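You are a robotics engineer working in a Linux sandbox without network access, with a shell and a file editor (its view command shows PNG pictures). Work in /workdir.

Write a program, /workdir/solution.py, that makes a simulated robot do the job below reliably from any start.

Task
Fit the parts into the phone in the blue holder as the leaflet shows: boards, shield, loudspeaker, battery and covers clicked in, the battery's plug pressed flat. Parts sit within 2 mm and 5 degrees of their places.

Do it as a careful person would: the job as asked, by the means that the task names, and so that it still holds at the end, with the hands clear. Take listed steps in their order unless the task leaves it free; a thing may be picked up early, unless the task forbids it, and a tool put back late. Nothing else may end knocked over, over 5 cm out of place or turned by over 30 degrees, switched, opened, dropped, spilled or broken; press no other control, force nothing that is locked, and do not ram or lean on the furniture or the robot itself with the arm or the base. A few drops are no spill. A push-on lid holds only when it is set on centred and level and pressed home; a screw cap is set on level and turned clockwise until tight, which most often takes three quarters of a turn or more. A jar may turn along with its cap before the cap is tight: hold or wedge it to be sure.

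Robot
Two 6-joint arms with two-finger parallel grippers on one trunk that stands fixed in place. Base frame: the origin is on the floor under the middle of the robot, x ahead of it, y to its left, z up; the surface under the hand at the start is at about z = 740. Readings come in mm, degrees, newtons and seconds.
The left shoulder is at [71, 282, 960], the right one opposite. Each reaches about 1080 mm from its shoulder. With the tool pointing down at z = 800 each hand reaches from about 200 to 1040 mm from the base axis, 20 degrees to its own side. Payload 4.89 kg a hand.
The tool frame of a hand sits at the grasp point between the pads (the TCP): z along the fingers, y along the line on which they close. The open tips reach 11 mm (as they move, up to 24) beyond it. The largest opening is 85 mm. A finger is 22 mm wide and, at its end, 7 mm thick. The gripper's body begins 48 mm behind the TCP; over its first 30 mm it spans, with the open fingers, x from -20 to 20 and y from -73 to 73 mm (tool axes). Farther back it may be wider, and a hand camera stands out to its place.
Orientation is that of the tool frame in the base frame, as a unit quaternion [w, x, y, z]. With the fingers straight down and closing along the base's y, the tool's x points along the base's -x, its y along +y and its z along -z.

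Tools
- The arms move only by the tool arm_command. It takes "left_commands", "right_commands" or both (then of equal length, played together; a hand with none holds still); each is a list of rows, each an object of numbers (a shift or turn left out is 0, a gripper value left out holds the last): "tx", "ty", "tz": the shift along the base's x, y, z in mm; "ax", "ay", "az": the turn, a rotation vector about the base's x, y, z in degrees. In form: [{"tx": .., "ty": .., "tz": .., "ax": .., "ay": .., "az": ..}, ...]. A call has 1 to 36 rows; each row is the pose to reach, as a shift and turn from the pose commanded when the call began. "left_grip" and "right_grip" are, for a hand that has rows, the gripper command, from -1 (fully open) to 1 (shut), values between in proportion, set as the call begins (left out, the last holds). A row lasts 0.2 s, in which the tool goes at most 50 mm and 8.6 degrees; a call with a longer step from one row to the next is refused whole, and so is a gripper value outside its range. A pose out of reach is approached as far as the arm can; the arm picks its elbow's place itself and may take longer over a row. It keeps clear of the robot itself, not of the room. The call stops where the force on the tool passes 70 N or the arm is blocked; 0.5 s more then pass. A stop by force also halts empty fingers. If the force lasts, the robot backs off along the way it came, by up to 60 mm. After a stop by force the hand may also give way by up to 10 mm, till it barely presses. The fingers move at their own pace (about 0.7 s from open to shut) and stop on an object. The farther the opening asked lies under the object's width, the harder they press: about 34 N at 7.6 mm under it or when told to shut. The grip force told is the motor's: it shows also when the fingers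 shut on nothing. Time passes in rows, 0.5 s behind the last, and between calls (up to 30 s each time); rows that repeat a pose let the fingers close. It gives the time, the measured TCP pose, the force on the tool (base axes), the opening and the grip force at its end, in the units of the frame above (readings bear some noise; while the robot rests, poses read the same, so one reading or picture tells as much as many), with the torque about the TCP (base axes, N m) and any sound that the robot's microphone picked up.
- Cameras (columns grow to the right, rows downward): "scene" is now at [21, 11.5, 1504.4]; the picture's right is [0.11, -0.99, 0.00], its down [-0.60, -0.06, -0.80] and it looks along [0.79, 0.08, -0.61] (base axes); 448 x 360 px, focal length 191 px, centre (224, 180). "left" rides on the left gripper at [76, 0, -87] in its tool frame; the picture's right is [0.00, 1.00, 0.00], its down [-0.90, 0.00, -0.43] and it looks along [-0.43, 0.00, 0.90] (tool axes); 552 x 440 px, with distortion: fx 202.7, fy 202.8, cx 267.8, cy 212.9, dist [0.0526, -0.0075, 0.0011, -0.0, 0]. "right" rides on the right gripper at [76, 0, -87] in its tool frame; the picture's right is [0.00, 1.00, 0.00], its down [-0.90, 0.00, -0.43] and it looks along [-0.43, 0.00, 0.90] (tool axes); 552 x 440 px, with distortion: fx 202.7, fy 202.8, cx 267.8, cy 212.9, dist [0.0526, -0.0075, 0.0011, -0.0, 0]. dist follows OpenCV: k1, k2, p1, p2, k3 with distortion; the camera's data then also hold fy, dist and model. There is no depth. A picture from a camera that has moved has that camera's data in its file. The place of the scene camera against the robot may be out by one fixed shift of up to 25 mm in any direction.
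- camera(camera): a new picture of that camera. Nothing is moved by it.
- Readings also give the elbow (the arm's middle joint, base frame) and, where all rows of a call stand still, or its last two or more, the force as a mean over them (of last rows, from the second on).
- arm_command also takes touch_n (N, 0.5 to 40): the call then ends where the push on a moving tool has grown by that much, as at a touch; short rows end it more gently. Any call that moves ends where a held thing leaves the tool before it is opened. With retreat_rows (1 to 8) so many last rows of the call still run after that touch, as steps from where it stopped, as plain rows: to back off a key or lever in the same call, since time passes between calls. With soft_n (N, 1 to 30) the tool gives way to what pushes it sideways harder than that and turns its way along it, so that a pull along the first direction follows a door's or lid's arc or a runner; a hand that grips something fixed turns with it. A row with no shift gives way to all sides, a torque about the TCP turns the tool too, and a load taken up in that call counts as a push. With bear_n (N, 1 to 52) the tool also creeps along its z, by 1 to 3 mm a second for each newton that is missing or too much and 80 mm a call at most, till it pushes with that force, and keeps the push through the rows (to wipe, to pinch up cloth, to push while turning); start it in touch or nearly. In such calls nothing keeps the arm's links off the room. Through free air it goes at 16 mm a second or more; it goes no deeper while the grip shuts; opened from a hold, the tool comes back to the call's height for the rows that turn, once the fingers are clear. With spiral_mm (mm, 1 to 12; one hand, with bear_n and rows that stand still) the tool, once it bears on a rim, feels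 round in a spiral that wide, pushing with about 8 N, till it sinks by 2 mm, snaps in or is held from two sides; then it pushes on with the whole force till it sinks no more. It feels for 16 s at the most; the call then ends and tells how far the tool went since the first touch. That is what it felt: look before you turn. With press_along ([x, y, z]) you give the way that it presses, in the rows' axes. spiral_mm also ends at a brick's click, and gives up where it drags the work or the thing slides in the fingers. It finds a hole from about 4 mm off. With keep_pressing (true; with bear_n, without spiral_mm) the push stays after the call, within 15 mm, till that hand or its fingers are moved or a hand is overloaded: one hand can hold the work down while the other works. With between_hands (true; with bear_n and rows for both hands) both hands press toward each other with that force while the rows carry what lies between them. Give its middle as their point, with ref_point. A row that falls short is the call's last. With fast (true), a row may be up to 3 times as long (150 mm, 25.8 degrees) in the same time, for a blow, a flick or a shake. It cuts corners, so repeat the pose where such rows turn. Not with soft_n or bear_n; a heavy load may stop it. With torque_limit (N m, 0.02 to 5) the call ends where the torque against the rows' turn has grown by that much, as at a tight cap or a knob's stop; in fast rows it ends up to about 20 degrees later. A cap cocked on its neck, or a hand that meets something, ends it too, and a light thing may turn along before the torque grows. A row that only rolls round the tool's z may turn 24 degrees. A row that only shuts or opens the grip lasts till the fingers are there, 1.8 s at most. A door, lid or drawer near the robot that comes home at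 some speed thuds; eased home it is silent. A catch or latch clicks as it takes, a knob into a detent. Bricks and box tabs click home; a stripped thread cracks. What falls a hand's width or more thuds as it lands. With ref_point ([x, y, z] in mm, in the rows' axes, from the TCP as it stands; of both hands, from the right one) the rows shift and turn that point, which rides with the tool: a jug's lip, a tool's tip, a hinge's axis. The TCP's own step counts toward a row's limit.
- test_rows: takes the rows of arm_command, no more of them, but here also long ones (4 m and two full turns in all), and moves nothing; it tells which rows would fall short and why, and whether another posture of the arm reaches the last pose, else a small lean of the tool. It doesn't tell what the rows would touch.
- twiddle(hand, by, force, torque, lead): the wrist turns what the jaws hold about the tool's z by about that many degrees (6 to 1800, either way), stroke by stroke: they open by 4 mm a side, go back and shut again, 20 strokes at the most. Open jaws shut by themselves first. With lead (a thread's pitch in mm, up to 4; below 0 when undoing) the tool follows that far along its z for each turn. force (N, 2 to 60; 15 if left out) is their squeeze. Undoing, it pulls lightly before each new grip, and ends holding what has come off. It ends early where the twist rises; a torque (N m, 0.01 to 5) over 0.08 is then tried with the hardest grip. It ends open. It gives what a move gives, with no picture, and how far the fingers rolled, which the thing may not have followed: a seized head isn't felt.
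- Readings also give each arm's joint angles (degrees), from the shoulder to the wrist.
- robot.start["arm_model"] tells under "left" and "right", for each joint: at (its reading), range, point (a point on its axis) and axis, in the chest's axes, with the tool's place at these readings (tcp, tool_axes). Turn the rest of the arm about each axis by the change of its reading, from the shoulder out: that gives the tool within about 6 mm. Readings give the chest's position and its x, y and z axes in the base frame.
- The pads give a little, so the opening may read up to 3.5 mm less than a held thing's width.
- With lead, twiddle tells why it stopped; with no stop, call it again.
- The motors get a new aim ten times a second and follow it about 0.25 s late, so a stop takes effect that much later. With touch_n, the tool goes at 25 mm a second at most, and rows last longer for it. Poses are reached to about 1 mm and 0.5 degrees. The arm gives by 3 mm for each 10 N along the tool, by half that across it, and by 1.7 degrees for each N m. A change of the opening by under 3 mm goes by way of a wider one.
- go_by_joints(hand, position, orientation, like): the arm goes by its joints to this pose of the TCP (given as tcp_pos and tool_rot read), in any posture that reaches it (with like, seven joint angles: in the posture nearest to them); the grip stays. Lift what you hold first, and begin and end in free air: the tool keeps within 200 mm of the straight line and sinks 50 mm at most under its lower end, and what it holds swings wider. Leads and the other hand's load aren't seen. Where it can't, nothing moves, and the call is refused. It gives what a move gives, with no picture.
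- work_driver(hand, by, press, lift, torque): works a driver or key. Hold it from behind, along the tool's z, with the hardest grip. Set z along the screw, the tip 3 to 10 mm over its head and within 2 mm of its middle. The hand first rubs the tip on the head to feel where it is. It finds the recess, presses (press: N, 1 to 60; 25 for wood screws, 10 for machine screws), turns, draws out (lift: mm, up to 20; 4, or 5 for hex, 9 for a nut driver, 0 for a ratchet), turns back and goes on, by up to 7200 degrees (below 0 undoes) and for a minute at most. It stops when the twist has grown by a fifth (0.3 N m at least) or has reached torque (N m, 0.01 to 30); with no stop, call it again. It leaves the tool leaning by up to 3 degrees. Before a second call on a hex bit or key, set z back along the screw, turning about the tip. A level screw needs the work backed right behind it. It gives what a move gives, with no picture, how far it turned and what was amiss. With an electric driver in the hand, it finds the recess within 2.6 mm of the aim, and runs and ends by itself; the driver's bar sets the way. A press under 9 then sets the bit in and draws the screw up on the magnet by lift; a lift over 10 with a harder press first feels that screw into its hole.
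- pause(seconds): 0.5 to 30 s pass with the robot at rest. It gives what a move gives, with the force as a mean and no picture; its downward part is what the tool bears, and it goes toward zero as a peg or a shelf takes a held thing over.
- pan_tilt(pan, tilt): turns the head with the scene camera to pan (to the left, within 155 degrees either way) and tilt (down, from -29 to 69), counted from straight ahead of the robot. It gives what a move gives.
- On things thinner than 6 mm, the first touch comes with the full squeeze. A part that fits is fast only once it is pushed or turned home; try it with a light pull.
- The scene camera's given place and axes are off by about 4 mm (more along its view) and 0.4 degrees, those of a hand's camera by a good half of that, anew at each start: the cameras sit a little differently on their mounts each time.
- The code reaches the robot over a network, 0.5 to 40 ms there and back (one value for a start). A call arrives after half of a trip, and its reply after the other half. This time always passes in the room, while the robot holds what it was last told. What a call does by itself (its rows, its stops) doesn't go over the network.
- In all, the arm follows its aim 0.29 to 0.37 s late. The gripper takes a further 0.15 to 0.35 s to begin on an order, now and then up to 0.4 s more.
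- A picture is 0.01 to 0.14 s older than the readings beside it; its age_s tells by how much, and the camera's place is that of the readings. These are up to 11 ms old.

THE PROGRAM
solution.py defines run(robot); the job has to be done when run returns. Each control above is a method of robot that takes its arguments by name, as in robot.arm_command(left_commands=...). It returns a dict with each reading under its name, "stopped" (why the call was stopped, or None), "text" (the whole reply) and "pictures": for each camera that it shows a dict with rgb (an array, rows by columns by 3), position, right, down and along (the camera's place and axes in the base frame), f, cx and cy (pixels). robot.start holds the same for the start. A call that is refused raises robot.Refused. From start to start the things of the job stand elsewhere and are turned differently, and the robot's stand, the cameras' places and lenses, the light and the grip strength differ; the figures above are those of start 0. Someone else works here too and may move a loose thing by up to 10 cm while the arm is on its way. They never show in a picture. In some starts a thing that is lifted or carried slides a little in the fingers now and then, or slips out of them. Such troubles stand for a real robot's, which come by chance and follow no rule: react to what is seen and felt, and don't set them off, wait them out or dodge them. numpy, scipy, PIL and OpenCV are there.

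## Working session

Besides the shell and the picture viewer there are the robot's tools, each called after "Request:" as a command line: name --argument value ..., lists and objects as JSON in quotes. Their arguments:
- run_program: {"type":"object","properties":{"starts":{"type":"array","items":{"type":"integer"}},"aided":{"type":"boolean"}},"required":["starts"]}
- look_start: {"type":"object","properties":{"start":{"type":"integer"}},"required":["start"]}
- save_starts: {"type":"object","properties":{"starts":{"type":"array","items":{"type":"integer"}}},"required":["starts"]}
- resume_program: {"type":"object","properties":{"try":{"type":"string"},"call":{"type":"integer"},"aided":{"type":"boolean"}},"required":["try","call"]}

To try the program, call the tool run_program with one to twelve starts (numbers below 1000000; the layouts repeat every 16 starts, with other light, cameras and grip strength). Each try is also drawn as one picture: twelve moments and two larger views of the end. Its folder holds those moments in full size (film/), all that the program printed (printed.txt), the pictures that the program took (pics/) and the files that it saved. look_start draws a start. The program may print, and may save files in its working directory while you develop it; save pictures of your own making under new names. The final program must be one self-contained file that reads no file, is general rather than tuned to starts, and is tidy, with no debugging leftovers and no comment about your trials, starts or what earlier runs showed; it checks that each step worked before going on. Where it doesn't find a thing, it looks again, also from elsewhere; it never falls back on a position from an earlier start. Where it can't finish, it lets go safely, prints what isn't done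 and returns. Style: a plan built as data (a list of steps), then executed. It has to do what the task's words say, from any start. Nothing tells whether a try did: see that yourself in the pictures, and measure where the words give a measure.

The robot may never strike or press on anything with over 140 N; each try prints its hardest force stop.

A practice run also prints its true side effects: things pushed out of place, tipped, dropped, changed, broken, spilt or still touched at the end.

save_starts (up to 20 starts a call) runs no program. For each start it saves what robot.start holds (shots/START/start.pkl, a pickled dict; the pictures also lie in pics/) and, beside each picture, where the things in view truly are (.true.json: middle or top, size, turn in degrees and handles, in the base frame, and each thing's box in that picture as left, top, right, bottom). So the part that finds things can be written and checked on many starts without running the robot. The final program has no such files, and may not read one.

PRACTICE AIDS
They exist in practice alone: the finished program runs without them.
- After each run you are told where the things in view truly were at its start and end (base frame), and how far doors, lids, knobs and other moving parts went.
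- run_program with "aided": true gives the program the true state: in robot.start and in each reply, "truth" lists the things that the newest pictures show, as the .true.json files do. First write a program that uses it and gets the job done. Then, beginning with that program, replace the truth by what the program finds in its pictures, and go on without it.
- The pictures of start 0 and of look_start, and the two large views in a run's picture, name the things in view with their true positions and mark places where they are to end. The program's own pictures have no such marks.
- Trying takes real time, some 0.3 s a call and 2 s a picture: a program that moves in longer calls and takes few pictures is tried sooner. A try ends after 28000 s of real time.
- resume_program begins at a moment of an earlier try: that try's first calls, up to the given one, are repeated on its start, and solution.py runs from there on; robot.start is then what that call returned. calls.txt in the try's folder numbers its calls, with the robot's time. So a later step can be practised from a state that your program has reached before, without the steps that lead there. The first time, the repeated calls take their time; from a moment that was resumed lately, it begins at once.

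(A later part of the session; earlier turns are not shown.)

View /workdir/pics/v.png

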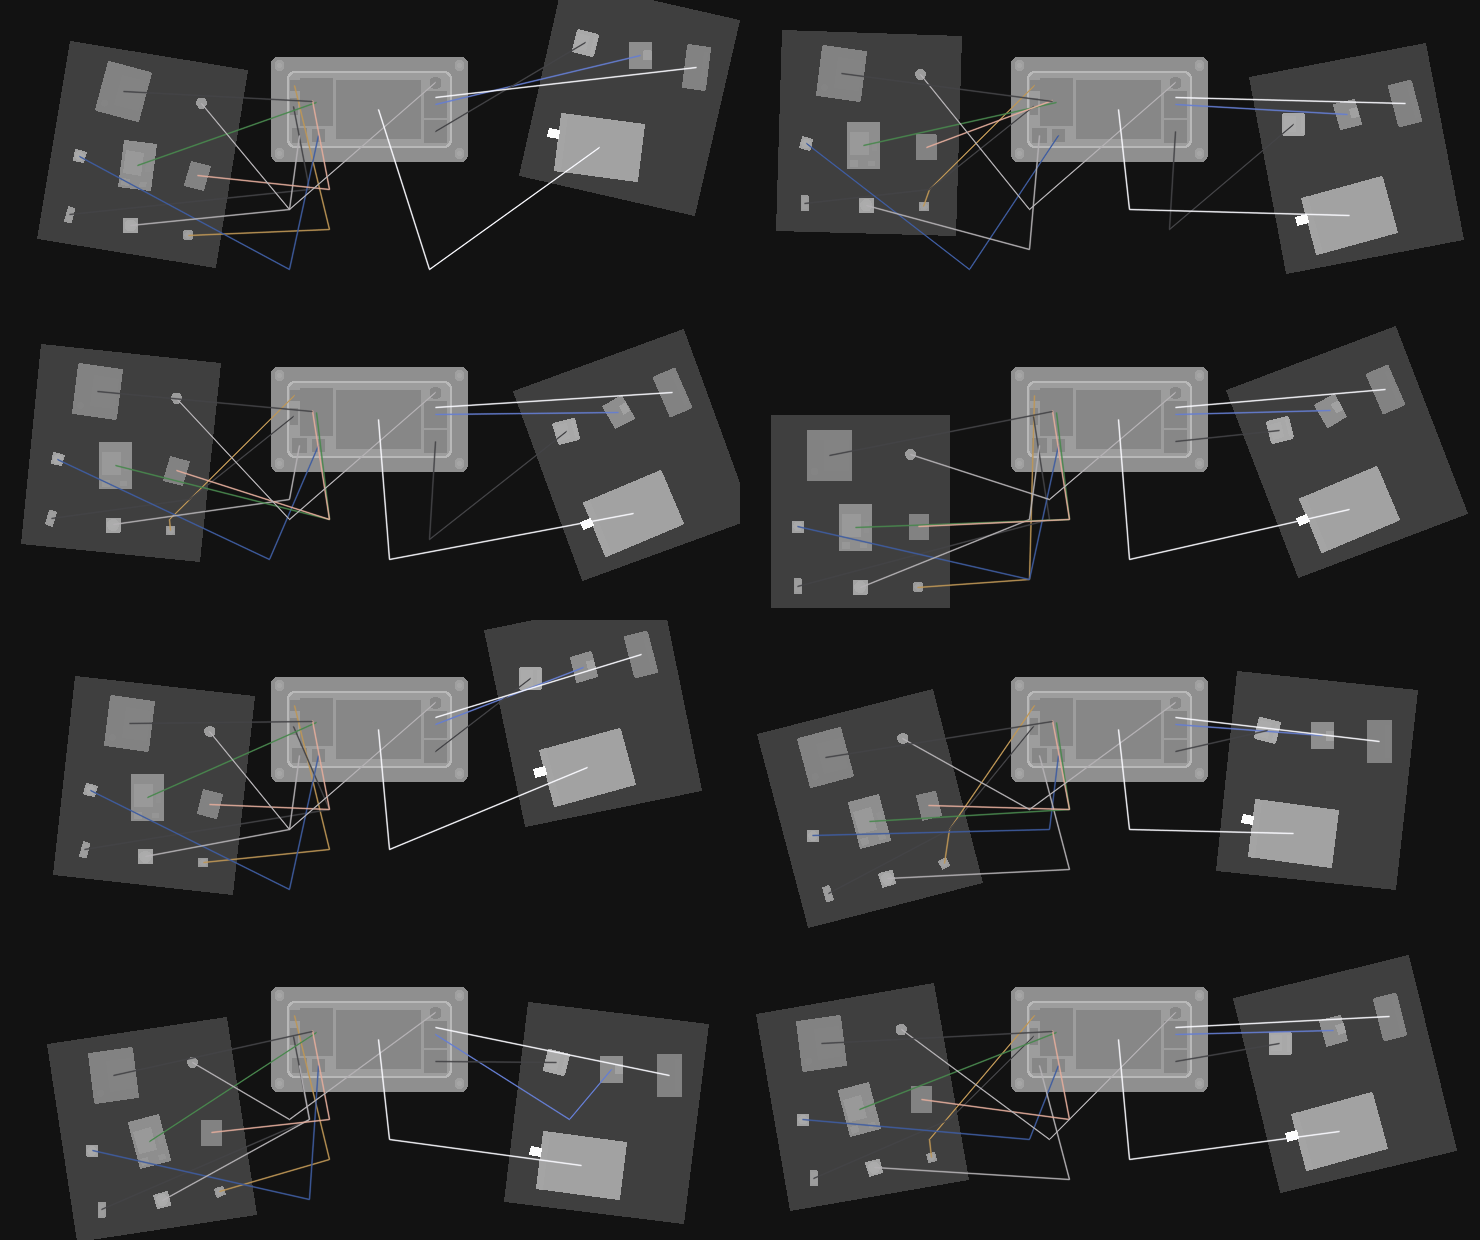

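Request:
run_program --starts '[32,33,34,35,37,40]' --aided true

```text
start 32: the program ran to its end; ended at 799 s after 549 calls; force stops 0; side effects: none; picture: runs/017_start32/film.png
truly, at the start (base frame, mm): main camera middle [699.0, 189.0, 755.0], turned -93.0 degrees; wide camera middle [768.0, 240.0, 755.0], turned -107.0 degrees; front camera middle [690.0, 131.0, 754.0], turned -95.0 degrees; earpiece middle [709.0, 250.0, 754.0], turned -104.0 degrees; vibration motor middle [821.0, 118.0, 754.0], turned -99.0 degrees; main board middle [759.0, 183.0, 754.0], turned -96.0 degrees; copper shield can middle [749.0, 122.0, 752.0], turned -103.0 degrees; charging board middle [870.0, -320.0, 754.0], turned -98.0 degrees; loudspeaker box middle [883.0, -267.0, 754.0], turned -109.0 degrees; yellow-edged phone battery middle [777.0, -280.0, 754.0], turned -101.0 degrees; main board cover middle [834.0, 197.0, 752.0], turned -102.0 degrees; white antenna cover middle [857.0, -377.0, 752.0], turned -99.0 degrees; steel heater tube middle [745.0, 355.0, 789.0], turned -90.0 degrees; battery parts board middle [826.0, -310.0, 746.0], turned -103.0 degrees; knurled ring nut middle [670.0, 365.0, 747.0], turned -90.0 degrees; new heater middle [805.0, 355.0, 782.0], turned -90.0 degrees
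truly, at the end (base frame, mm): main camera middle [789.0, 20.0, 756.0], turned -90.0 degrees; wide camera middle [789.0, 1.0, 756.0], turned -90.0 degrees; main board middle [823.0, 3.0, 755.0], turned -90.0 degrees; charging board middle [820.0, -116.0, 755.0], turned -90.0 degrees; loudspeaker box middle [793.0, -116.0, 756.0], turned -90.0 degrees; yellow-edged phone battery middle [815.0, -59.0, 755.0], turned -90.0 degrees; main board cover middle [823.0, 7.0, 757.0], turned -87.0 degrees; white antenna cover middle [827.0, -116.0, 757.0], turned -88.0 degrees; knurled ring nut middle [670.0, 365.0, 747.0], turned -90.0 degrees; steel heater tube middle [745.0, 355.0, 789.0], turned -90.0 degrees; new heater middle [805.0, 355.0, 782.0], turned -90.0 degrees; heater stand middle [805.0, 355.0, 753.0], turned -90.0 degrees; burnt heater middle [865.0, 355.0, 782.0], turned -90.0 degrees; battery parts board middle [826.0, -310.0, 746.0], turned -103.0 degrees; purple cloth middle [835.0, -628.0, 761.0], its own corners [[761.0, -582.0, 747.0], [826.0, -646.0, 740.0], [792.0, -677.0, 758.0], [861.0, -537.0, 742.0]], 24% lying open; small parts board middle [770.0, 177.0, 746.0], turned -99.0 degrees
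truly, parts that move: battery ribbon plug turns from 0 (shut) to 70 (open) degrees: 45 at the start, -2 to 45 on the way, -2 at the end

start 33: the program ran to its end; ended at 314 s after 201 calls; force stops 0; side effects: none; picture: runs/017_start33/film.png
truly, at the start (base frame, mm): main camera middle [735.0, 256.0, 755.0], turned -79.0 degrees; wide camera middle [789.0, 324.0, 755.0], turned -93.0 degrees; front camera middle [741.0, 198.0, 754.0], turned -81.0 degrees; earpiece middle [729.0, 318.0, 754.0], turned -90.0 degrees; vibration motor middle [871.0, 219.0, 754.0], turned -85.0 degrees; main board middle [795.0, 266.0, 754.0], turned -82.0 degrees; copper shield can middle [801.0, 204.0, 752.0], turned -89.0 degrees; charging board middle [822.0, -160.0, 754.0], turned -92.0 degrees; loudspeaker box middle [828.0, -106.0, 754.0], turned -103.0 degrees; yellow-edged phone battery middle [724.0, -131.0, 754.0], turned -95.0 degrees; main board cover middle [864.0, 299.0, 752.0], turned -88.0 degrees; white antenna cover middle [815.0, -218.0, 752.0], turned -93.0 degrees; battery parts board middle [777.0, -155.0, 746.0], turned -97.0 degrees; empty phone frame middle [865.0, 50.0, 754.0], turned -90.0 degrees; knurled ring nut middle [720.0, 465.0, 747.0], turned -90.0 degrees; steel heater tube middle [795.0, 455.0, 789.0], turned -90.0 degrees
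truly, at the end (base frame, mm): front camera middle [890.0, 125.0, 755.0], turned -92.0 degrees; earpiece middle [873.0, 126.0, 757.0], turned -92.0 degrees; vibration motor middle [871.0, 219.0, 754.0], turned -85.0 degrees; main board middle [795.0, 266.0, 754.0], turned -82.0 degrees; copper shield can middle [801.0, 204.0, 752.0], turned -89.0 degrees; charging board middle [822.0, -160.0, 754.0], turned -92.0 degrees; loudspeaker box middle [828.0, -106.0, 754.0], turned -103.0 degrees; yellow-edged phone battery middle [724.0, -131.0, 754.0], turned -95.0 degrees; main board cover middle [864.0, 299.0, 752.0], turned -88.0 degrees; white antenna cover middle [815.0, -218.0, 752.0], turned -93.0 degrees; knurled ring nut middle [720.0, 465.0, 747.0], turned -90.0 degrees; steel heater tube middle [795.0, 455.0, 789.0], turned -90.0 degrees; new heater middle [855.0, 455.0, 782.0], turned -90.0 degrees; heater stand middle [855.0, 455.0, 753.0], turned -90.0 degrees; small parts board middle [807.0, 263.0, 746.0], turned -85.0 degrees; purple cloth middle [885.0, -528.0, 761.0], its own corners [[811.0, -482.0, 747.0], [876.0, -546.0, 740.0], [842.0, -577.0, 758.0], [911.0, -437.0, 742.0]], 24% lying open
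truly, parts that move: battery ribbon plug turns from 0 (shut) to 70 (open) degrees: 45 at the start, 45 to 45 on the way, 45 at the end

start 34: the program ran to its end; ended at 236 s after 153 calls; force stops 0; side effects: none; picture: runs/017_start34/film.png
truly, at the start (base frame, mm): main camera middle [669.0, 146.0, 755.0], turned -58.0 degrees; wide camera middle [695.0, 229.0, 755.0], turned -72.0 degrees; front camera middle [695.0, 95.0, 754.0], turned -60.0 degrees; earpiece middle [641.0, 202.0, 754.0], turned -69.0 degrees; main board middle [721.0, 177.0, 754.0], turned -61.0 degrees; copper shield can middle [748.0, 121.0, 752.0], turned -68.0 degrees; charging board middle [825.0, -257.0, 754.0], turned -73.0 degrees; loudspeaker box middle [814.0, -204.0, 754.0], turned -84.0 degrees; yellow-edged phone battery middle [724.0, -261.0, 754.0], turned -76.0 degrees; main board cover middle [774.0, 232.0, 752.0], turned -67.0 degrees; white antenna cover middle [838.0, -314.0, 752.0], turned -74.0 degrees; steel heater tube middle [695.0, 355.0, 789.0], turned -90.0 degrees; knurled ring nut middle [620.0, 365.0, 747.0], turned -90.0 degrees; new heater middle [755.0, 355.0, 782.0], turned -90.0 degrees; small parts board middle [733.0, 179.0, 746.0], turned -64.0 degrees; heater stand middle [755.0, 355.0, 753.0], turned -90.0 degrees
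truly, at the end (base frame, mm): main camera middle [669.0, 146.0, 755.0], turned -58.0 degrees; wide camera middle [695.0, 229.0, 755.0], turned -72.0 degrees; front camera middle [786.0, 25.0, 757.0], turned -90.0 degrees; earpiece middle [641.0, 202.0, 754.0], turned -69.0 degrees; vibration motor middle [809.0, 161.0, 754.0], turned -64.0 degrees; main board middle [721.0, 177.0, 754.0], turned -61.0 degrees; copper shield can middle [748.0, 121.0, 752.0], turned -68.0 degrees; charging board middle [825.0, -257.0, 754.0], turned -73.0 degrees; yellow-edged phone battery middle [724.0, -261.0, 754.0], turned -76.0 degrees; main board cover middle [774.0, 232.0, 752.0], turned -67.0 degrees; white antenna cover middle [838.0, -314.0, 752.0], turned -74.0 degrees; knurled ring nut middle [620.0, 365.0, 747.0], turned -90.0 degrees; steel heater tube middle [695.0, 355.0, 789.0], turned -90.0 degrees; new heater middle [755.0, 355.0, 782.0], turned -90.0 degrees; heater stand middle [755.0, 355.0, 753.0], turned -90.0 degrees; burnt heater middle [815.0, 355.0, 782.0], turned -90.0 degrees
truly, parts that move: battery ribbon plug turns from 0 (shut) to 70 (open) degrees: 45 at the start, 45 to 45 on the way, 45 at the end

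start 35: the program ran to its end; ended at 390 s after 246 calls; force stops 0; side effects: none; picture: runs/017_start35/film.png
truly, at the start (base frame, mm): main camera middle [753.0, 134.0, 755.0], turned -83.0 degrees; wide camera middle [812.0, 198.0, 755.0], turned -97.0 degrees; earpiece middle [752.0, 196.0, 754.0], turned -94.0 degrees; main board middle [813.0, 140.0, 754.0], turned -86.0 degrees; copper shield can middle [815.0, 78.0, 752.0], turned -93.0 degrees; charging board middle [971.0, -359.0, 754.0], turned -85.0 degrees; loudspeaker box middle [971.0, -304.0, 754.0], turned -96.0 degrees; yellow-edged phone battery middle [871.0, -340.0, 754.0], turned -88.0 degrees; main board cover middle [885.0, 167.0, 752.0], turned -92.0 degrees; white antenna cover middle [970.0, -417.0, 752.0], turned -86.0 degrees; knurled ring nut middle [770.0, 315.0, 747.0], turned -90.0 degrees; steel heater tube middle [845.0, 305.0, 789.0], turned -90.0 degrees; new heater middle [905.0, 305.0, 782.0], turned -90.0 degrees
truly, at the end (base frame, mm): main camera middle [894.0, -30.0, 758.0], turned -90.0 degrees; wide camera middle [889.0, -49.0, 756.0], turned -90.0 degrees; front camera middle [939.0, -25.0, 755.0], turned -90.0 degrees; earpiece middle [918.0, -25.0, 755.0], turned -90.0 degrees; vibration motor middle [886.0, 87.0, 754.0], turned -89.0 degrees; main board middle [813.0, 140.0, 754.0], turned -86.0 degrees; copper shield can middle [815.0, 78.0, 752.0], turned -93.0 degrees; charging board middle [971.0, -359.0, 754.0], turned -85.0 degrees; loudspeaker box middle [971.0, -304.0, 754.0], turned -96.0 degrees; yellow-edged phone battery middle [871.0, -340.0, 754.0], turned -88.0 degrees; main board cover middle [885.0, 167.0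, 752.0], turned -92.0 degrees; white antenna cover middle [970.0, -417.0, 752.0], turned -86.0 degrees; knurled ring nut middle [770.0, 315.0, 747.0], turned -90.0 degrees; steel heater tube middle [845.0, 305.0, 789.0], turned -90.0 degrees; new heater middle [905.0, 305.0, 782.0], turned -90.0 degrees
truly, parts that move: battery ribbon plug turns from 0 (shut) to 70 (open) degrees: 45 at the start, 45 to 45 on the way, 45 at the end

start 37: the program ran to its end; ended at 1671 s after 1158 calls; force stops 0; side effects: none; picture: runs/017_start37/film.png
truly, at the start (base frame, mm): main camera middle [798.0, 200.0, 755.0], turned -84.0 degrees; wide camera middle [858.0, 262.0, 755.0], turned -98.0 degrees; front camera middle [798.0, 142.0, 754.0], turned -86.0 degrees; earpiece middle [798.0, 262.0, 754.0], turned -95.0 degrees; main board middle [858.0, 204.0, 754.0], turned -87.0 degrees; copper shield can middle [858.0, 142.0, 752.0], turned -94.0 degrees; charging board middle [975.0, -271.0, 754.0], turned -64.0 degrees; loudspeaker box middle [955.0, -220.0, 754.0], turned -75.0 degrees; yellow-edged phone battery middle [875.0, -291.0, 754.0], turned -67.0 degrees; main board cover middle [930.0, 229.0, 752.0], turned -93.0 degrees; white antenna cover middle [996.0, -326.0, 752.0], turned -65.0 degrees; knurled ring nut middle [820.0, 365.0, 747.0], turned -90.0 degrees; steel heater tube middle [895.0, 355.0, 789.0], turned -90.0 degrees; new heater middle [955.0, 355.0, 782.0], turned -90.0 degrees; battery parts board middle [933.0, -288.0, 746.0], turned -69.0 degrees; small parts board middle [870.0, 200.0, 746.0], turned -90.0 degrees
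truly, at the end (base frame, mm): main camera middle [939.0, 20.0, 756.0], turned -90.0 degrees; main board middle [972.0, 2.0, 755.0], turned -90.0 degrees; copper shield can middle [974.0, 6.0, 757.0], turned -93.0 degrees; yellow-edged phone battery middle [965.0, -60.0, 755.0], turned -90.0 degrees; main board cover middle [931.0, 221.0, 752.0], turned -94.0 degrees; knurled ring nut middle [820.0, 365.0, 747.0], turned -90.0 degrees; steel heater tube middle [895.0, 355.0, 789.0], turned -90.0 degrees
truly, parts that move: battery ribbon plug turns from 0 (shut) to 70 (open) degrees: 45 at the start, -2 to 45 on the way, -2 at the end

start 40: the program ran to its end; ended at 895 s after 607 calls; force stops 0; side effects: none; picture: runs/017_start40/film.png
truly, at the start (base frame, mm): main camera middle [654.0, 57.0, 755.0], turned -75.0 degrees; wide camera middle [704.0, 128.0, 755.0], turned -89.0 degrees; front camera middle [662.0, 0.0, 754.0], turned -77.0 degrees; earpiece middle [645.0, 119.0, 754.0], turned -86.0 degrees; vibration motor middle [792.0, 27.0, 754.0], turned -81.0 degrees; main board middle [713.0, 70.0, 754.0], turned -78.0 degrees; copper shield can middle [722.0, 9.0, 752.0], turned -85.0 degrees; charging board middle [786.0, -392.0, 754.0], turned -92.0 degrees; loudspeaker box middle [793.0, -338.0, 754.0], turned -103.0 degrees; yellow-edged phone battery middle [689.0, -362.0, 754.0], turned -95.0 degrees; main board cover middle [780.0, 107.0, 752.0], turned -84.0 degrees; white antenna cover middle [779.0, -450.0, 752.0], turned -93.0 degrees; steel heater tube middle [745.0, 255.0, 789.0], turned -90.0 degrees; knurled ring nut middle [670.0, 265.0, 747.0], turned -90.0 degrees; new heater middle [805.0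, 255.0, 782.0], turned -90.0 degrees; heater stand middle [805.0, 255.0, 753.0], turned -90.0 degrees
truly, at the end (base frame, mm): main camera middle [789.0, -80.0, 756.0], turned -90.0 degrees; wide camera middle [790.0, -99.0, 756.0], turned -90.0 degrees; front camera middle [840.0, -75.0, 755.0], turned -91.0 degrees; earpiece middle [818.0, -75.0, 755.0], turned -90.0 degrees; vibration motor middle [842.0, -215.0, 755.0], turned -77.0 degrees; main board middle [823.0, -97.0, 755.0], turned -91.0 degrees; copper shield can middle [825.0, -93.0, 757.0], turned -90.0 degrees; charging board middle [816.0, -216.0, 757.0], turned -90.0 degrees; loudspeaker box middle [793.0, -338.0, 754.0], turned -103.0 degrees; yellow-edged phone battery middle [689.0, -362.0, 754.0], turned -95.0 degrees; main board cover middle [780.0, 107.0, 752.0], turned -84.0 degrees; battery ribbon plug middle [701.0, -316.0, 761.0], turned to 45.0 degrees (shut 0.0, open 70.0); knurled ring nut middle [670.0, 265.0, 747.0], turned -90.0 degrees; battery parts board middle [741.0, -387.0, 746.0], turned -97.0 degrees; steel heater tube middle [745.0, 255.0, 789.0], turned -90.0 degrees; red scrap tray middle [815.0, 575.0, 754.0], turned -87.0 degrees
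truly, parts that move: battery ribbon plug turns from 0 (shut) to 70 (open) degrees: 45 at the start, 45 to 45 on the way, 45 at the end
```

```bash
cd /workdir; for s in 32 34; do echo == $s; grep -v '^$' runs/017_start$s/printed.txt | cut -c1-190 | head -100; done
```

```text
== 32
[28] CALIB  left [815.  -50.3 750. ] -89.9 tilt 0 blur 0.88 cast [1.62 1.51 1.33]
[54] CALIB  right [815.  -50.3 750. ] -89.7 tilt 0 blur 0.87 cast [1.18 1.09 0.91]
[54] PARTS  12 boards [('[769.4 176.4 745. ] 170.5 tilt 0', 199, 180), ('[ 826.3 -309.7  745. ] 167.3 tilt 0', 200, 180)] wrong []
[60] SEE front camera 0.28 [688.8 131.3 752. ] -5.0 tilt 0 T[690, 131, 754] -95 tilt 0 [752, 756]
[60] GRASP front camera left lean 0 head -5 span 8.5 rise -6.1 cost 0.0 home
[68] HELD front camera [0.06 0.   0.  ] w 8.5 F 12.0 T[690, 132, 766] -95 tilt 0 [764, 768]
[70] HELD front camera [-1.21  0.    0.  ] w 8.5 F 11.9 T[839, 25, 766] -90 tilt 0 [764, 768]
[84] SEE front camera 0.29 off [-0.12  0.4   0.   -0.27] tilt 0 T[839, 25, 755] -91 tilt 0 [753, 757]
[89] PRESS front camera True 
[94] SEE earpiece 0.50 [708.7 249.7 752. ] 76.4 tilt 0 T[709, 250, 754] -104 tilt 0 [752, 756]
[94] GRASP earpiece left lean 0 head -14 span 7 rise -6.3 cost 0.0 home
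[102] HELD earpiece [-0.23  0.   -0.  ] w 7.2 F 8.7 T[708, 249, 766] -104 tilt 0 [764, 768]
[104] HELD earpiece [-0.05 -0.    0.  ] w 7.2 F 8.1 T[818, 25, 767] -90 tilt 0 [765, 769]
[119] SEE earpiece 0.53 off [ 0.12 -0.16  0.   -0.51] tilt 0 T[818, 25, 755] -90 tilt 0 [753, 757]
[126] PRESS earpiece True 
[131] SEE wide camera 0.50 [767.4 239.9 752. ] 71.8 tilt 0 T[768, 240, 755] -107 tilt 0 [752, 757]
[131] GRASP wide camera left lean 0 head -18 span 11 rise -7.0 cost 0.0 home
[140] HELD wide camera [-0.34  0.    0.  ] w 11.2 F 11.1 T[768, 239, 766] -109 tilt 0 [764, 769]
[142] HELD wide camera [-0.1  0.  -0. ] w 11.2 F 10.6 T[788, 2, 766] -91 tilt 0 [764, 769]
[156] SEE wide camera 0.50 off [-0.85 -0.01  0.    0.98] tilt 0 T[789, 2, 756] -90 tilt 0 [753, 758]
[161] PRESS wide camera True 
[166] SEE main camera 0.37 [698.2 188.5 752. ] -1.8 tilt 0 T[699, 189, 755] -93 tilt 0 [752, 757]
[166] GRASP main camera left lean 0 head -2 span 14 rise -7.4 cost 0.0 home
[174] HELD main camera [-0.37  0.   -0.  ] w 13.8 F 8.9 T[701, 189, 767] -92 tilt 0 [764, 770]
[176] HELD main camera [0.26 0.   0.  ] w 13.8 F 9.1 T[789, 20, 766] -90 tilt 0 [763, 768]
[187] SEE main camera 0.55 off [-0.62  0.02  0.    1.88] tilt 0 T[789, 20, 756] -89 tilt 0 [753, 759]
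[195] PRESS main camera True 
[200] SEE main board 0.56 [758.5 182.6 752. ] -96.3 tilt 0 T[759, 183, 754] -96 tilt 0 [752, 755]
[200] GRASP main board left lean 0 head -6 span 32 rise -6.2 cost 0.0 home
[210] HELD main board [-0.03  0.    0.  ] w 32.1 F 10.2 T[759, 184, 766] -96 tilt 0 [764, 768]
[212] HELD main board [0.05 0.   0.  ] w 32.1 F 10.1 T[822, 4, 766] -90 tilt 0 [764, 767]
[226] SEE main board 0.55 off [ 0.57  0.58  0.   -0.18] tilt 0 T[822, 3, 756] -90 tilt 0 [754, 758]
   # 231 ['heard: snap']
[233] PRESS main board True snap
[238] SEE copper shield  0.35 [747.7 121.4 752. ] 77.7 tilt 0 T[749, 122, 752] -103 tilt 0 [751, 753]
[238] GRASP copper shield  left lean 0 head -12 span 19.8 rise -4.9 cost 0.0 home
[247] HELD copper shield  [-0.58  0.    0.  ] w 20.0 F 8.5 T[749, 121, 765] -102 tilt 1 [763, 766]
[249] HELD copper shield  [-0.64  0.    0.  ] w 20.0 F 8.3 T[825, 9, 766] -90 tilt 1 [765, 767]
[264] SEE copper shield  0.72 off [ 0.1   0.76  1.2  -0.57] tilt 0 T[825, 7, 758] -91 tilt 0 [757, 759]
   # 267 ['heard: snap']
[269] PRESS copper shield  True snap
[274] SEE vibration moto 0.54 [820.1 117.6 752. ] 0.0 tilt 0 T[821, 118, 754] -99 tilt 0 [752, 756]
[274] GRASP vibration moto left lean 12 head 0 span 10 rise -6.4 cost 0.6 home
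[285] HELD vibration moto [-1.18  0.    0.25] w 10.0 F 8.0 T[820, 119, 766] -100 tilt 0 [764, 768]
[287] HELD vibration moto [ 0.02 -0.   -0.  ] w 10.0 F 8.5 T[843, -115, 765] -114 tilt 0 [763, 767]
[299] SEE vibration moto 0.51 off [0.01 0.01 0.   0.  ] tilt 0 T[842, -116, 755] -117 tilt 0 [753, 757]
[304] PRESS vibration moto True 
[310] SEE charging board 0.46 [ 870.3 -320.   752. ] -97.6 tilt 0 T[870, -320, 754] -98 tilt 0 [752, 756]
[310] GRASP charging board right lean 0 head -8 span 22 rise -6.1 cost 0.0 home
[339] HELD charging board [0.14 0.   0.  ] w 22.0 F 10.4 T[870, -320, 766] -97 tilt 0 [764, 768]
[341] HELD charging board [0.11 0.   0.  ] w 22.0 F 10.4 T[820, -117, 764] -89 tilt 0 [762, 766]
[362] SEE charging board 0.52 off [ 0.48 -0.66  1.94  1.27] tilt 0 T[820, -117, 757] -90 tilt 0 [754, 759] PHONE [-1.01 -0.18  0.    0.    0.    0.12]
   # 380 ['heard: snap']
[382] PRESS charging board True snap
[387] SEE loudspeaker bo 0.65 [ 882.8 -266.3  752. ] -108.6 tilt 0 T[883, -267, 754] -109 tilt 0 [752, 757] PHONE [-1.01 -0.18  0.    0.    0.    0.12]
[387] GRASP loudspeaker bo right lean 0 head -19 span 22 rise -7.9 cost 0.0 home
[396] HELD loudspeaker bo [0.25 0.   0.  ] w 22.5 F 10.6 T[883, -266, 767] -108 tilt 0 [765, 770]
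[398] HELD loudspeaker bo [-0.08  0.    0.  ] w 22.5 F 10.1 T[791, -118, 765] -89 tilt 0 [763, 768]
[412] SEE loudspeaker bo 0.63 off [-0.82  0.31  0.   -0.41] tilt 0 T[792, -116, 757] -90 tilt 0 [754, 759] PHONE [-1.01 -0.18  0.    0.    0.    0.12]
   # 415 ['heard: snap']
[417] PRESS loudspeaker bo True snap
[422] SEE white antenna  0.56 [ 857.3 -376.5  752. ] -98.6 tilt 0 T[857, -377, 752] -99 tilt 0 [750, 753] PHONE [-1.01 -0.18  0.    0.    0.    0.12]
[422] GRASP white antenna  right lean 0 head -9 span 24 rise -4.1 cost 0.0 home
[431] HELD white antenna  [0.02 0.   0.  ] w 24.1 F 11.3 T[857, -377, 764] -99 tilt 0 [762, 765]
[433] HELD white antenna  [-0.29 -0.   -0.  ] w 24.1 F 11.4 T[825, -116, 775] -90 tilt 0 [773, 776]
[446] SEE white antenna  0.70 off [-0.38  1.25  1.54  2.05] tilt 0 T[828, -116, 759] -88 tilt 0 [757, 760] PHONE [-1.01 -0.18  0.    0.    0.    0.12]
   # 449 ['heard: snap']
[451] PRESS white antenna  True snap
[457] SEE yellow-edged p 0.49 [ 777.1 -279.7  752. ] -100.1 tilt 0 T[777, -280, 754] -101 tilt 0 [752, 756] PHONE [-1.01 -0.18  0.    0.    0.    0.12]
[457] GRASP yellow-edged p right lean 0 head -10 span 84 rise -7.7 cost 0.8 home
[469] HELD yellow-edged p [-0.28  0.    0.  ] w 84.3 F 30.9 T[777, -280, 767] -101 tilt 0 [764, 769]
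[471] HELD yellow-edged p [0.08 0.   0.  ] w 84.3 F 31.1 T[814, -60, 765] -91 tilt 0 [763, 768]
[486] SEE yellow-edged p 0.56 off [-1.5   2.24  0.    0.23] tilt 0 T[815, -59, 757] -90 tilt 0 [754, 759] PHONE [-1.01 -0.18  0.    0.    0.    0.12]
   # 492 ['heard: snap']
[494] PRESS yellow-edged p True snap
   # 497 ['heard: thud']
[498] PLUG  
[504] SEE main board cov 0.59 [833.9 196.7 752. ] -102.3 tilt 0 T[834, 197, 752] -102 tilt 0 [750, 753] PHONE [-1.01 -0.18  0.    0.    0.    0.12]
[504] GRASP main board cov left lean 0 head -12 span 44.4 rise -4.3 cost 0.0 home
[525] HELD main board cov [-0.53 -0.    0.  ] w 44.2 F 6.3 T[834, 197, 763] -102 tilt 1 [762, 765]
[527] HELD main board cov [0.17 0.   0.  ] w 44.2 F 6.3 T[821, 9, 764] -90 tilt 1 [763, 766]
[541] SEE main board cov 0.42 off [0.   1.27 1.05 2.98] tilt 0 T[823, 7, 759] -87 tilt 0 [757, 760] PHONE [-1.01 -0.18  0.    0.    0.    0.12]
   # 545 ['heard: snap']
[547] PRESS main board cov True snap
All parts are fitted and the plug is flat.
real 949 cpu 42
== 34
[28] CALIB  left [765. -50. 750.] -90.1 tilt 0 blur 1.15 cast [1.63 1.55 1.38]
[54] CALIB  right [765.  -50.2 750. ] -89.9 tilt 0 blur 1.06 cast [1.   1.08 0.97]
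[54] PARTS  12 boards [('[733.2 178.4 745. ] 26.6 tilt 0', 199, 180), ('[ 781.4 -266.6  745. ] 12.4 tilt 0', 200, 180)] wrong []
[60] SEE front camera 0.21 [694.4  94.5 752. ] 28.6 tilt 0 T[695, 95, 754] -60 tilt 0 [752, 756]
[60] GRASP front camera left lean 0 head 29 span 8.5 rise -6.1 cost 0.0 home
[70] HELD front camera [0.09 0.   0.  ] w 8.4 F 5.6 T[694, 95, 765] -61 tilt 1 [763, 767]
[72] HELD front camera [-4.15  0.   -0.  ] w 8.4 F 5.4 T[787, 24, 765] -90 tilt 0 [763, 768]
[85] SEE front camera -0.05 off [-0.5  -1.6   2.43  5.73] tilt 0 T[786, 25, 757] -90 tilt 35 [753, 761]
[99] SEE front camera -0.02 [753.2 239.6 748.9] 0.6 tilt 0 T[786, 25, 757] -90 tilt 35 [753, 761]
[103] SEE front camera 0.05 [699.2 176.8 752. ] 24.9 tilt 0 T[786, 25, 757] -90 tilt 35 [753, 761]
[107] SEE front camera -0.23 [695.8  95.9 744.8] 21.7 tilt 0 T[786, 25, 757] -90 tilt 35 [753, 761]
[121] SEE front camera -0.05 [753.1 239.4 749.3] 13.5 tilt 0 T[786, 25, 757] -90 tilt 35 [753, 761]
[125] SEE front camera -0.17 [694.   95.8 739.5] 70.2 tilt 27 T[786, 25, 757] -90 tilt 35 [753, 761]
[129] SEE front camera 0.06 [699.3 176.5 752. ] 26.0 tilt 0 T[786, 25, 757] -90 tilt 35 [753, 761]
[147] SEE front camera -0.01 [668.3 146.1 757.2] 33.9 tilt 0 T[786, 25, 757] -90 tilt 35 [753, 761]
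[151] SEE front camera 0.06 [699.4 176.3 752. ] 27.2 tilt 0 T[786, 25, 757] -90 tilt 35 [753, 761]
Could not fit the front camera: it is not in sight.
Not done: fit the front camera; fit the earpiece; fit the wide camera; fit the main camera; fit the main board; fit the copper shield can; fit the vibration motor; fit the charging board; fi
real 315 cpu 31
```

```bash
cd /workdir && for s in 33 35 40; do echo == $s; grep -v '^$' runs/017_start$s/printed.txt | grep -v GRASP | cut -c1-150 | head -75; done
```

```text
== 33
[28] CALIB  left [865.1  49.8 750. ] -89.9 tilt 0 blur 0.98 cast [1.74 1.69 1.42]
[54] CALIB  right [865.   49.8 750. ] -89.9 tilt 0 blur 0.97 cast [1.67 1.52 1.17]
[54] PARTS  12 boards [('[806.6 262.4 745. ] 5.5 tilt 0', 200, 180), ('[ 782.8 -155.9  745. ] 173.4 tilt 0', 188, 180)] wrong []
[60] SEE front camera 0.31 [740.1 198.1 752. ] 9.5 tilt 0 T[741, 198, 754] -81 tilt 0 [752, 756]
[69] HELD front camera [-0.37  0.    0.  ] w 8.5 F 12.8 T[741, 197, 767] -81 tilt 0 [765, 769]
[71] HELD front camera [-0.37  0.    0.  ] w 8.5 F 13.0 T[887, 127, 768] -90 tilt 0 [766, 770]
[81] SEE front camera 0.30 off [0.04 0.17 0.   4.65] tilt 0 T[889, 125, 755] -92 tilt 0 [753, 757]
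[86] PRESS front camera False 
[91] SEE front camera 0.31 off [-0.77  0.25  0.    0.93] tilt 0 T[889, 125, 755] -92 tilt 0 [753, 757]
[99] PRESS front camera True 
[104] SEE earpiece 0.50 [729.1 317.9 752. ] 90.4 tilt 0 T[729, 318, 754] -90 tilt 0 [752, 756]
[115] HELD earpiece [0.25 0.   0.  ] w 7.1 F 33.0 T[729, 318, 765] -90 tilt 0 [763, 767]
[117] HELD earpiece [ 4.87 -0.    0.  ] w 7.1 F 32.8 T[866, 125, 764] -90 tilt 0 [762, 766]
[138] SEE earpiece 0.38 off [ 0.02  4.93  2.1  -2.54] tilt 16 T[873, 126, 757] -92 tilt 15 [753, 761]
The earpiece: it lies where the fingers cannot get at it. Looking again.
[143] SEE earpiece 0.28 [878.3 125.7 742.6] 87.6 tilt 0 T[873, 126, 757] -92 tilt 15 [753, 761]
The earpiece: it lies where the fingers cannot get at it. Looking again.
[148] SEE earpiece 0.25 [878.2 125.2 741.7] 83.6 tilt 0 T[873, 126, 757] -92 tilt 15 [753, 761]
The earpiece: it lies where the fingers cannot get at it. Looking again.
[153] SEE earpiece 0.28 [878.1 125.3 742. ] 85.7 tilt 0 T[873, 126, 757] -92 tilt 15 [753, 761]
The earpiece: it lies where the fingers cannot get at it. Looking again.
[158] SEE earpiece 0.35 off [ 0.09  4.92  2.3  -3.34] tilt 16 T[873, 126, 757] -92 tilt 15 [753, 761]
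The earpiece: it lies where the fingers cannot get at it. Looking again.
[163] SEE earpiece 0.30 [878.3 125.6 742.7] 85.2 tilt 0 T[873, 126, 757] -92 tilt 15 [753, 761]
The earpiece: it lies where the fingers cannot get at it. Looking again.
[168] SEE earpiece 0.26 [877.9 125.8 742.9] 86.3 tilt 0 T[873, 126, 757] -92 tilt 15 [753, 761]
The earpiece: it lies where the fingers cannot get at it. Looking again.
[173] SEE earpiece 0.40 [879.4 125.5 742.8] 87.4 tilt 16 T[873, 126, 757] -92 tilt 15 [753, 761]
The earpiece: it lies where the fingers cannot get at it. Looking again.
[178] SEE earpiece 0.30 [878.5 125.3 741.9] 84.4 tilt 0 T[873, 126, 757] -92 tilt 15 [753, 761]
The earpiece: it lies where the fingers cannot get at it. Looking again.
[183] SEE earpiece 0.40 [879.2 125.5 743. ] 87.1 tilt 18 T[873, 126, 757] -92 tilt 15 [753, 761]
The earpiece: it lies where the fingers cannot get at it. Looking again.
[188] SEE earpiece 0.43 [879.3 126.5 743.8] 95.1 tilt 25 T[873, 126, 757] -92 tilt 15 [753, 761]
The earpiece: it lies where the fingers cannot get at it. Looking again.
[193] SEE earpiece 0.41 [879.2 126.4 744.1] 92.9 tilt 23 T[873, 126, 757] -92 tilt 15 [753, 761]
The earpiece: it lies where the fingers cannot get at it. Looking again.
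[198] SEE earpiece 0.30 [878.7 125.5 742.6] 86.1 tilt 0 T[873, 126, 757] -92 tilt 15 [753, 761]
The earpiece: it lies where the fingers cannot get at it. Looking again.
Could not fit the earpiece: it lies where the fingers cannot get at it.
Not done: fit the earpiece; fit the wide camera; fit the main camera; fit the main board; fit the copper shield can; fit the vibration motor; fit the 
real 426 cpu 55
== 35
[28] CALIB  left [ 915.1 -100.1  750. ] -89.9 tilt 0 blur 0.94 cast [1.38 1.32 1.13]
[54] CALIB  right [ 914.9 -100.4  750. ] -89.6 tilt 0 blur 0.98 cast [1.02 1.   0.84]
[54] PARTS  12 boards [('[825.2 135.4 745. ] 1.5 tilt 0', 200, 180), ('[ 926.9 -358.4  745. ] 180.0 tilt 0', 200, 180)] wrong ['white antenna cover']
[60] SEE front camera 0.30 [754.3  76.2 752. ] 7.0 tilt 0 T[755, 76, 754] -85 tilt 0 [752, 756]
[68] HELD front camera [ 0.48  0.   -0.19] w 8.6 F 28.8 T[755, 76, 766] -84 tilt 0 [764, 768]
[70] HELD front camera [-0.08  0.    0.03] w 8.6 F 28.9 T[938, -25, 766] -91 tilt 0 [764, 768]
[79] SEE front camera 0.11 off [0.03 0.38 0.   1.89] tilt 0 T[939, -25, 755] -90 tilt 0 [753, 757]
[85] PRESS front camera True 
[90] SEE earpiece 0.49 [751.5 196.3 752. ] 87.3 tilt 0 T[752, 196, 754] -94 tilt 0 [752, 756]
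[99] HELD earpiece [-0.61  0.    0.2 ] w 7.1 F 33.4 T[752, 196, 766] -92 tilt 1 [764, 768]
[101] HELD earpiece [-0.22  0.    0.07] w 7.1 F 33.5 T[917, -25, 766] -89 tilt 0 [764, 768]
[112] SEE earpiece 0.52 off [-0.36  0.15  0.   -0.55] tilt 0 T[918, -24, 755] -90 tilt 0 [753, 757]
[117] PRESS earpiece True 
[122] SEE wide camera 0.45 [811.4 197.7 752. ] -6.3 tilt 0 T[812, 198, 755] -97 tilt 0 [752, 757]
[130] HELD wide camera [ 0.13  0.   -0.03] w 10.7 F 14.6 T[813, 198, 767] -97 tilt 0 [764, 769]
[132] HELD wide camera [-0.1   0.    0.02] w 10.7 F 13.7 T[889, -49, 767] -90 tilt 0 [764, 769]
[141] SEE wide camera 0.47 off [-1.22 -0.82  0.    0.18] tilt 0 T[888, -49, 756] -90 tilt 0 [753, 758]
[146] PRESS wide camera True 
[151] SEE main camera 0.35 [752.7 134.1 752. ] 7.7 tilt 0 T[753, 134, 755] -83 tilt 0 [752, 757]
[159] HELD main camera [-0.29  0.    0.06] w 14.1 F 14.0 T[753, 135, 766] -82 tilt 0 [763, 769]
[161] HELD main camera [ 2.01  0.   -0.43] w 14.1 F 12.5 T[888, -30, 764] -89 tilt 1 [762, 767]
[171] SEE main camera 0.51 off [-0.92  1.96  1.37 -1.27] tilt 10 T[890, -30, 757] -91 tilt 13 [753, 761]
[177] PRESS main camera False 
[182] SEE main camera 0.54 off [-0.5   3.16  1.33 -0.39] tilt 13 T[891, -30, 757] -91 tilt 13 [753, 762]
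[188] PRESS main camera False 
[193] SEE main camera 0.52 off [-0.8   6.85  1.83 -0.26] tilt 17 T[894, -30, 758] -90 tilt 20 [753, 763]
The main camera: it lies where the fingers cannot get at it. Looking again.
[198] SEE main camera 0.42 off [-0.88  7.01  1.73 -0.08] tilt 17 T[894, -30, 758] -90 tilt 20 [753, 763]
The main camera: it lies where the fingers cannot get at it. Looking again.
[203] SEE main camera 0.41 off [-0.01  5.91  1.6  -0.05] tilt 17 T[894, -30, 758] -90 tilt 20 [753, 763] PHONE [ 0.63  0.68  0.    0.    0.   -0.5 ]
The main camera: it lies where the fingers cannot get at it. Looking again.
[208] SEE main camera 0.46 off [ 0.07  5.74  1.61 -0.32] tilt 15 T[894, -30, 758] -90 tilt 20 [753, 763] PHONE [ 0.63  0.68  0.    0.    0.   -0.5 ]
The main camera: it lies where the fingers cannot get at it. Looking again.
[213] SEE main camera 0.42 off [-0.13  5.94  1.62  0.29] tilt 18 T[894, -30, 758] -90 tilt 20 [753, 763] PHONE [ 0.63  0.68  0.    0.    0.   -0.5 ]
The main camera: it lies where the fingers cannot get at it. Looking again.
[218] SEE main camera 0.42 off [-0.03  5.47  2.06  0.18] tilt 17 T[894, -30, 758] -90 tilt 20 [753, 763] PHONE [ 0.63  0.68  0.    0.    0.   -0.5 ]
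The main camera: it lies where the fingers cannot get at it. Looking again.
[223] SEE main camera 0.40 off [0.09 5.48 2.08 0.27] tilt 17 T[894, -30, 758] -90 tilt 20 [753, 763] PHONE [ 0.63  0.68  0.    0.    0.   -0.5 ]
The main camera: it lies where the fingers cannot get at it. Looking again.
[228] SEE main camera 0.42 off [-0.03  5.48  2.09 -0.07] tilt 16 T[894, -30, 758] -90 tilt 20 [753, 763] PHONE [ 0.63  0.68  0.    0.    0.   -0.5 ]
The main camera: it lies where the fingers cannot get at it. Looking again.
[233] SEE main camera 0.44 off [-0.13  5.45  2.14  0.58] tilt 16 T[894, -30, 758] -90 tilt 20 [753, 763] PHONE [ 0.63  0.68  0.    0.    0.   -0.5 ]
The main camera: it lies where the fingers cannot get at it. Looking again.
[238] SEE main camera 0.44 off [-0.05  5.83  1.9   0.35] tilt 18 T[894, -30, 758] -90 tilt 20 [753, 763] PHONE [ 0.63  0.68  0.    0.    0.   -0.5 ]
The main camera: it lies where the fingers cannot get at it. Looking again.
[243] SEE main camera 0.44 off [-0.08  5.84  1.74  1.2 ] tilt 18 T[894, -30, 758] -90 tilt 20 [753, 763] PHONE [ 0.63  0.68  0.    0.    0.   -0.5 ]
The main camera: it lies where the fingers cannot get at it. Looking again.
Could not fit the main camera: it lies where the fingers cannot get at it.
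Not done: fit the main camera; fit the main board; fit the copper shield can; fit the vibration motor; fit the charging board; fit the loudspeaker box
real 509 cpu 39
== 40
[28] CALIB  left [ 814.9 -150.1  750. ] -89.8 tilt 0 blur 1.02 cast [1.6  1.47 1.21]
[54] CALIB  right [ 814.9 -150.2  750. ] -89.7 tilt 0 blur 0.90 cast [1.54 1.42 1.14]
[54] PARTS  12 boards [('[724.9  67.6 745. ] 8.5 tilt 0', 200, 181), ('[ 741.6 -386.9  745. ] 173.2 tilt 0', 200, 180)] wrong []
[60] SEE front camera 0.28 [662.1  -0.4 752. ] 16.2 tilt 0 T[662, 0, 754] -77 tilt 0 [752, 756]
[69] HELD front camera [ 0.33  0.   -0.04] w 8.5 F 22.7 T[661, 0, 766] -73 tilt 0 [764, 768]
[71] HELD front camera [-1.29  0.    0.14] w 8.5 F 23.1 T[839, -75, 767] -89 tilt 0 [765, 769]
[80] SEE front camera 0.24 off [ 0.23  0.71  0.   -0.04] tilt 0 T[839, -76, 755] -91 tilt 0 [753, 757]
[85] PRESS front camera True 
[90] SEE earpiece 0.48 [644.5 118.6 752. ] 93.8 tilt 0 T[645, 119, 754] -86 tilt 0 [752, 756]
[101] HELD earpiece [-0.18  0.    0.  ] w 6.8 F 27.7 T[645, 119, 766] -86 tilt 0 [764, 768]
[103] HELD earpiece [-0.22 -0.    0.  ] w 6.8 F 27.3 T[817, -74, 767] -90 tilt 0 [765, 769]
[118] SEE earpiece 0.44 off [-0.11  0.62  0.   -0.9 ] tilt 0 T[818, -75, 755] -90 tilt 0 [753, 757]
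[123] PRESS earpiece True 
[128] SEE wide camera 0.46 [703.8 127.5 752. ] -0.9 tilt 0 T[704, 128, 755] -89 tilt 0 [752, 757]
[136] HELD wide camera [ 0.51 -0.    0.  ] w 11.0 F 9.1 T[703, 128, 766] -91 tilt 0 [764, 769]
[138] HELD wide camera [-0.02  0.   -0.  ] w 11.0 F 9.6 T[789, -99, 766] -90 tilt 1 [763, 769]
[151] SEE wide camera 0.47 off [-0.55  0.28  0.    0.39] tilt 0 T[789, -99, 756] -90 tilt 0 [753, 758]
[156] PRESS wide camera True 
[161] SEE main camera 0.39 [653.5  57.1 752. ] 14.9 tilt 0 T[654, 57, 755] -75 tilt 0 [752, 757]
[170] HELD main camera [-0.41 -0.    0.  ] w 13.8 F 7.9 T[654, 57, 767] -75 tilt 0 [765, 770]
[172] HELD main camera [0.1 0.  0. ] w 13.8 F 7.9 T[789, -81, 767] -90 tilt 0 [765, 770]
[180] SEE main camera 0.57 off [ 0.68 -0.31  0.    1.38] tilt 0 T[789, -80, 756] -90 tilt 0 [753, 759] PHONE [ 0.74  1.02  0.    0.    0.   -0.29]
[185] PRESS main camera True 
[190] SEE main board 0.57 [712.6  70.2 752. ] -78.5 tilt 0 T[713, 70, 754] -78 tilt 0 [752, 755] PHONE [ 0.74  1.02  0.    0.    0.   -0.29]
[199] HELD main board [-0.55 -0.    0.04] w 31.7 F 7.0 T[713, 71, 765] -79 tilt 3 [763, 768]
[201] HELD main board [ 0.27  0.   -0.02] w 31.7 F 7.6 T[823, -95, 766] -90 tilt 3 [763, 769]
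[215] SEE main board 0.54 off [ 1.09  0.39  0.   -0.64] tilt 0 T[822, -97, 756] -91 tilt 0 [754, 758] PHONE [ 0.74  1.02  0.    0.    0.   -0.29]
   # 219 ['heard: snap']
[221] PRESS main board True snap
[226] SEE copper shield  0.39 [720.9   8.8 752. ] 93.9 tilt 0 T[722, 9, 752] -85 tilt 0 [751, 753] PHONE [ 0.74  1.02  0.    0.    0.   -0.29]
[235] HELD copper shield  [-1.21  0.    0.08] w 20.1 F 12.1 T[722, 9, 764] -86 tilt 1 [763, 765]
[237] HELD copper shield  [-0.3   0.    0.02] w 20.1 F 12.0 T[824, -91, 766] -90 tilt 2 [765, 767]
[245] SEE copper shield  0.72 off [ 0.19 -0.03  1.2   0.08] tilt 0 T[825, -92, 758] -90 tilt 0 [757, 759] PHONE [ 0.74  1.02  0.    0.    0.   -0.29]
   # 248 ['heard: snap']
[250] PRESS copper shield  True snap
[255] SEE vibration moto 0.55 [791.4  27.3 752. ] 0.0 tilt 0 T[792, 27, 754] -81 tilt 0 [752, 756] PHONE [ 0.74  1.02  0.    0.    0.   -0.29]
[280] HELD vibration moto [-0.34 -0.    0.  ] w 10.1 F 8.0 T[792, 27, 765] -81 tilt 0 [763, 767]
[282] HELD vibration moto [-0.01  0.   -0.  ] w 10.1 F 8.3 T[841, -215, 765] -81 tilt 0 [763, 767]
[305] SEE vibration moto 0.57 off [-0.41  0.15  0.    0.  ] tilt 0 T[842, -216, 755] -76 tilt 0 [753, 757] PHONE [-0.41  0.12  0.    0.    0.    0.14]
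[325] PRESS vibration moto True 
[330] SEE charging board 0.41 [ 786.1 -392.   752. ] -91.8 tilt 0 T[786, -392, 754] -92 tilt 0 [752, 756] PHONE [-0.41  0.12  0.    0.    0.    0.14]
[368] HELD charging board [-0.09  0.    0.  ] w 21.8 F 9.1 T[786, -392, 767] -92 tilt 1 [765, 770]
[370] HELD charging board [0.32 0.   0.  ] w 21.8 F 9.4 T[814, -216, 776] -90 tilt 1 [774, 779]
[393] SEE charging board 0.46 off [-0.25 -3.07  0.   -2.39] tilt 0 T[816, -216, 757] -90 tilt 7 [753, 761] PHONE [-0.41  0.12  0.    0.    0.    0.14]
The charging board: there is nothing to press. Looking again.
[417] SEE charging board 0.41 off [-0.4  -2.89  0.   -2.28] tilt 0 T[816, -216, 757] -90 tilt 7 [753, 761] PHONE [-0.41  0.12  0.    0.    0.    0.14]
The charging board: there is nothing to press. Looking again.
[441] SEE charging board 0.46 off [-0.36 -2.91  0.   -1.91] tilt 0 T[816, -216, 757] -90 tilt 7 [753, 761] PHONE [-0.41  0.12  0.    0.    0.    0.14]
The charging board: there is nothing to press. Looking again.
[465] SEE charging board 0.42 off [-0.29 -3.05  0.   -1.69] tilt 0 T[816, -216, 757] -90 tilt 7 [753, 761] PHONE [-0.41  0.12  0.    0.    0.    0.14]
The charging board: it lies where the fingers cannot get at it. Looking again.
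[470] SEE charging board 0.50 off [ 0.02 -4.78  2.3  -0.81] tilt 6 T[816, -216, 757] -90 tilt 7 [753, 761] PHONE [-0.41  0.12  0.    0.    0.    0.14]
The charging board: it lies where the fingers cannot get at it. Looking again.
[475] SEE charging board 0.46 off [-0.32 -3.21  0.   -1.03] tilt 0 T[816, -216, 757] -90 tilt 7 [753, 761] PHONE [-0.41  0.12  0.    0.    0.    0.14]
The charging board: there is nothing to press. Looking again.
[499] SEE charging board 0.49 off [-0.25 -4.35  1.48 -0.53] tilt 7 T[816, -216, 757] -90 tilt 7 [753, 761] PHONE [-0.41  0.12  0.    0.    0.    0.14]
The charging board: it lies where the fingers cannot get at it. Looking again.
[504] SEE charging board 0.46 off [-0.2  -3.15  0.   -1.46] tilt 0 T[816, -216, 757] -90 tilt 7 [753, 761] PHONE [-0.41  0.12  0.    0.    0.    0.14]
The charging board: there is nothing to press. Looking again.
[528] SEE charging board 0.43 off [-0.28 -2.99  0.   -1.99] tilt 0 T[816, -216, 757] -90 tilt 7 [753, 761] PHONE [-0.41  0.12  0.    0.    0.    0.14]
The charging board: there is nothing to press. Looking again.
[552] SEE charging board 0.44 off [-0.03 -3.94  1.74 -1.88] tilt 0 T[816, -216, 757] -90 tilt 7 [753, 761] PHONE [-0.41  0.12  0.    0.    0.    0.14]
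The charging board: it lies where the fingers cannot get at it. Looking again.
[557] SEE charging board 0.45 off [-0.43 -2.76  0.   -2.24] tilt 0 T[816, -216, 757] -90 tilt 7 [753, 761] PHONE [-0.41  0.12  0.    0.    0.    0.14]
The charging board: there is nothing to press. Looking again.
[581] SEE charging board 0.51 off [-0.12 -4.33  1.64 -0.21] tilt 8 T[816, -216, 757] -90 tilt 7 [753, 761] PHONE [-0.41  0.12  0.    0.    0.    0.14]
The charging board: it lies where the fingers cannot get at it. Looking again.
[586] SEE charging board 0.43 off [-0.46 -2.96  0.   -0.91] tilt 0 T[816, -216, 757] -90 tilt 7 [753, 761] PHONE [-0.41  0.12  0.    0.    0.    0.14]
The charging board: there is nothing to press. Looking again.
Could not fit the charging board: there is nothing to press.
Not done: fit the charging board; fit the loudspeaker box; fit the white antenna cover; fit the yellow-edged phone battery; press the battery's plug f
real 984 cpu 88
```

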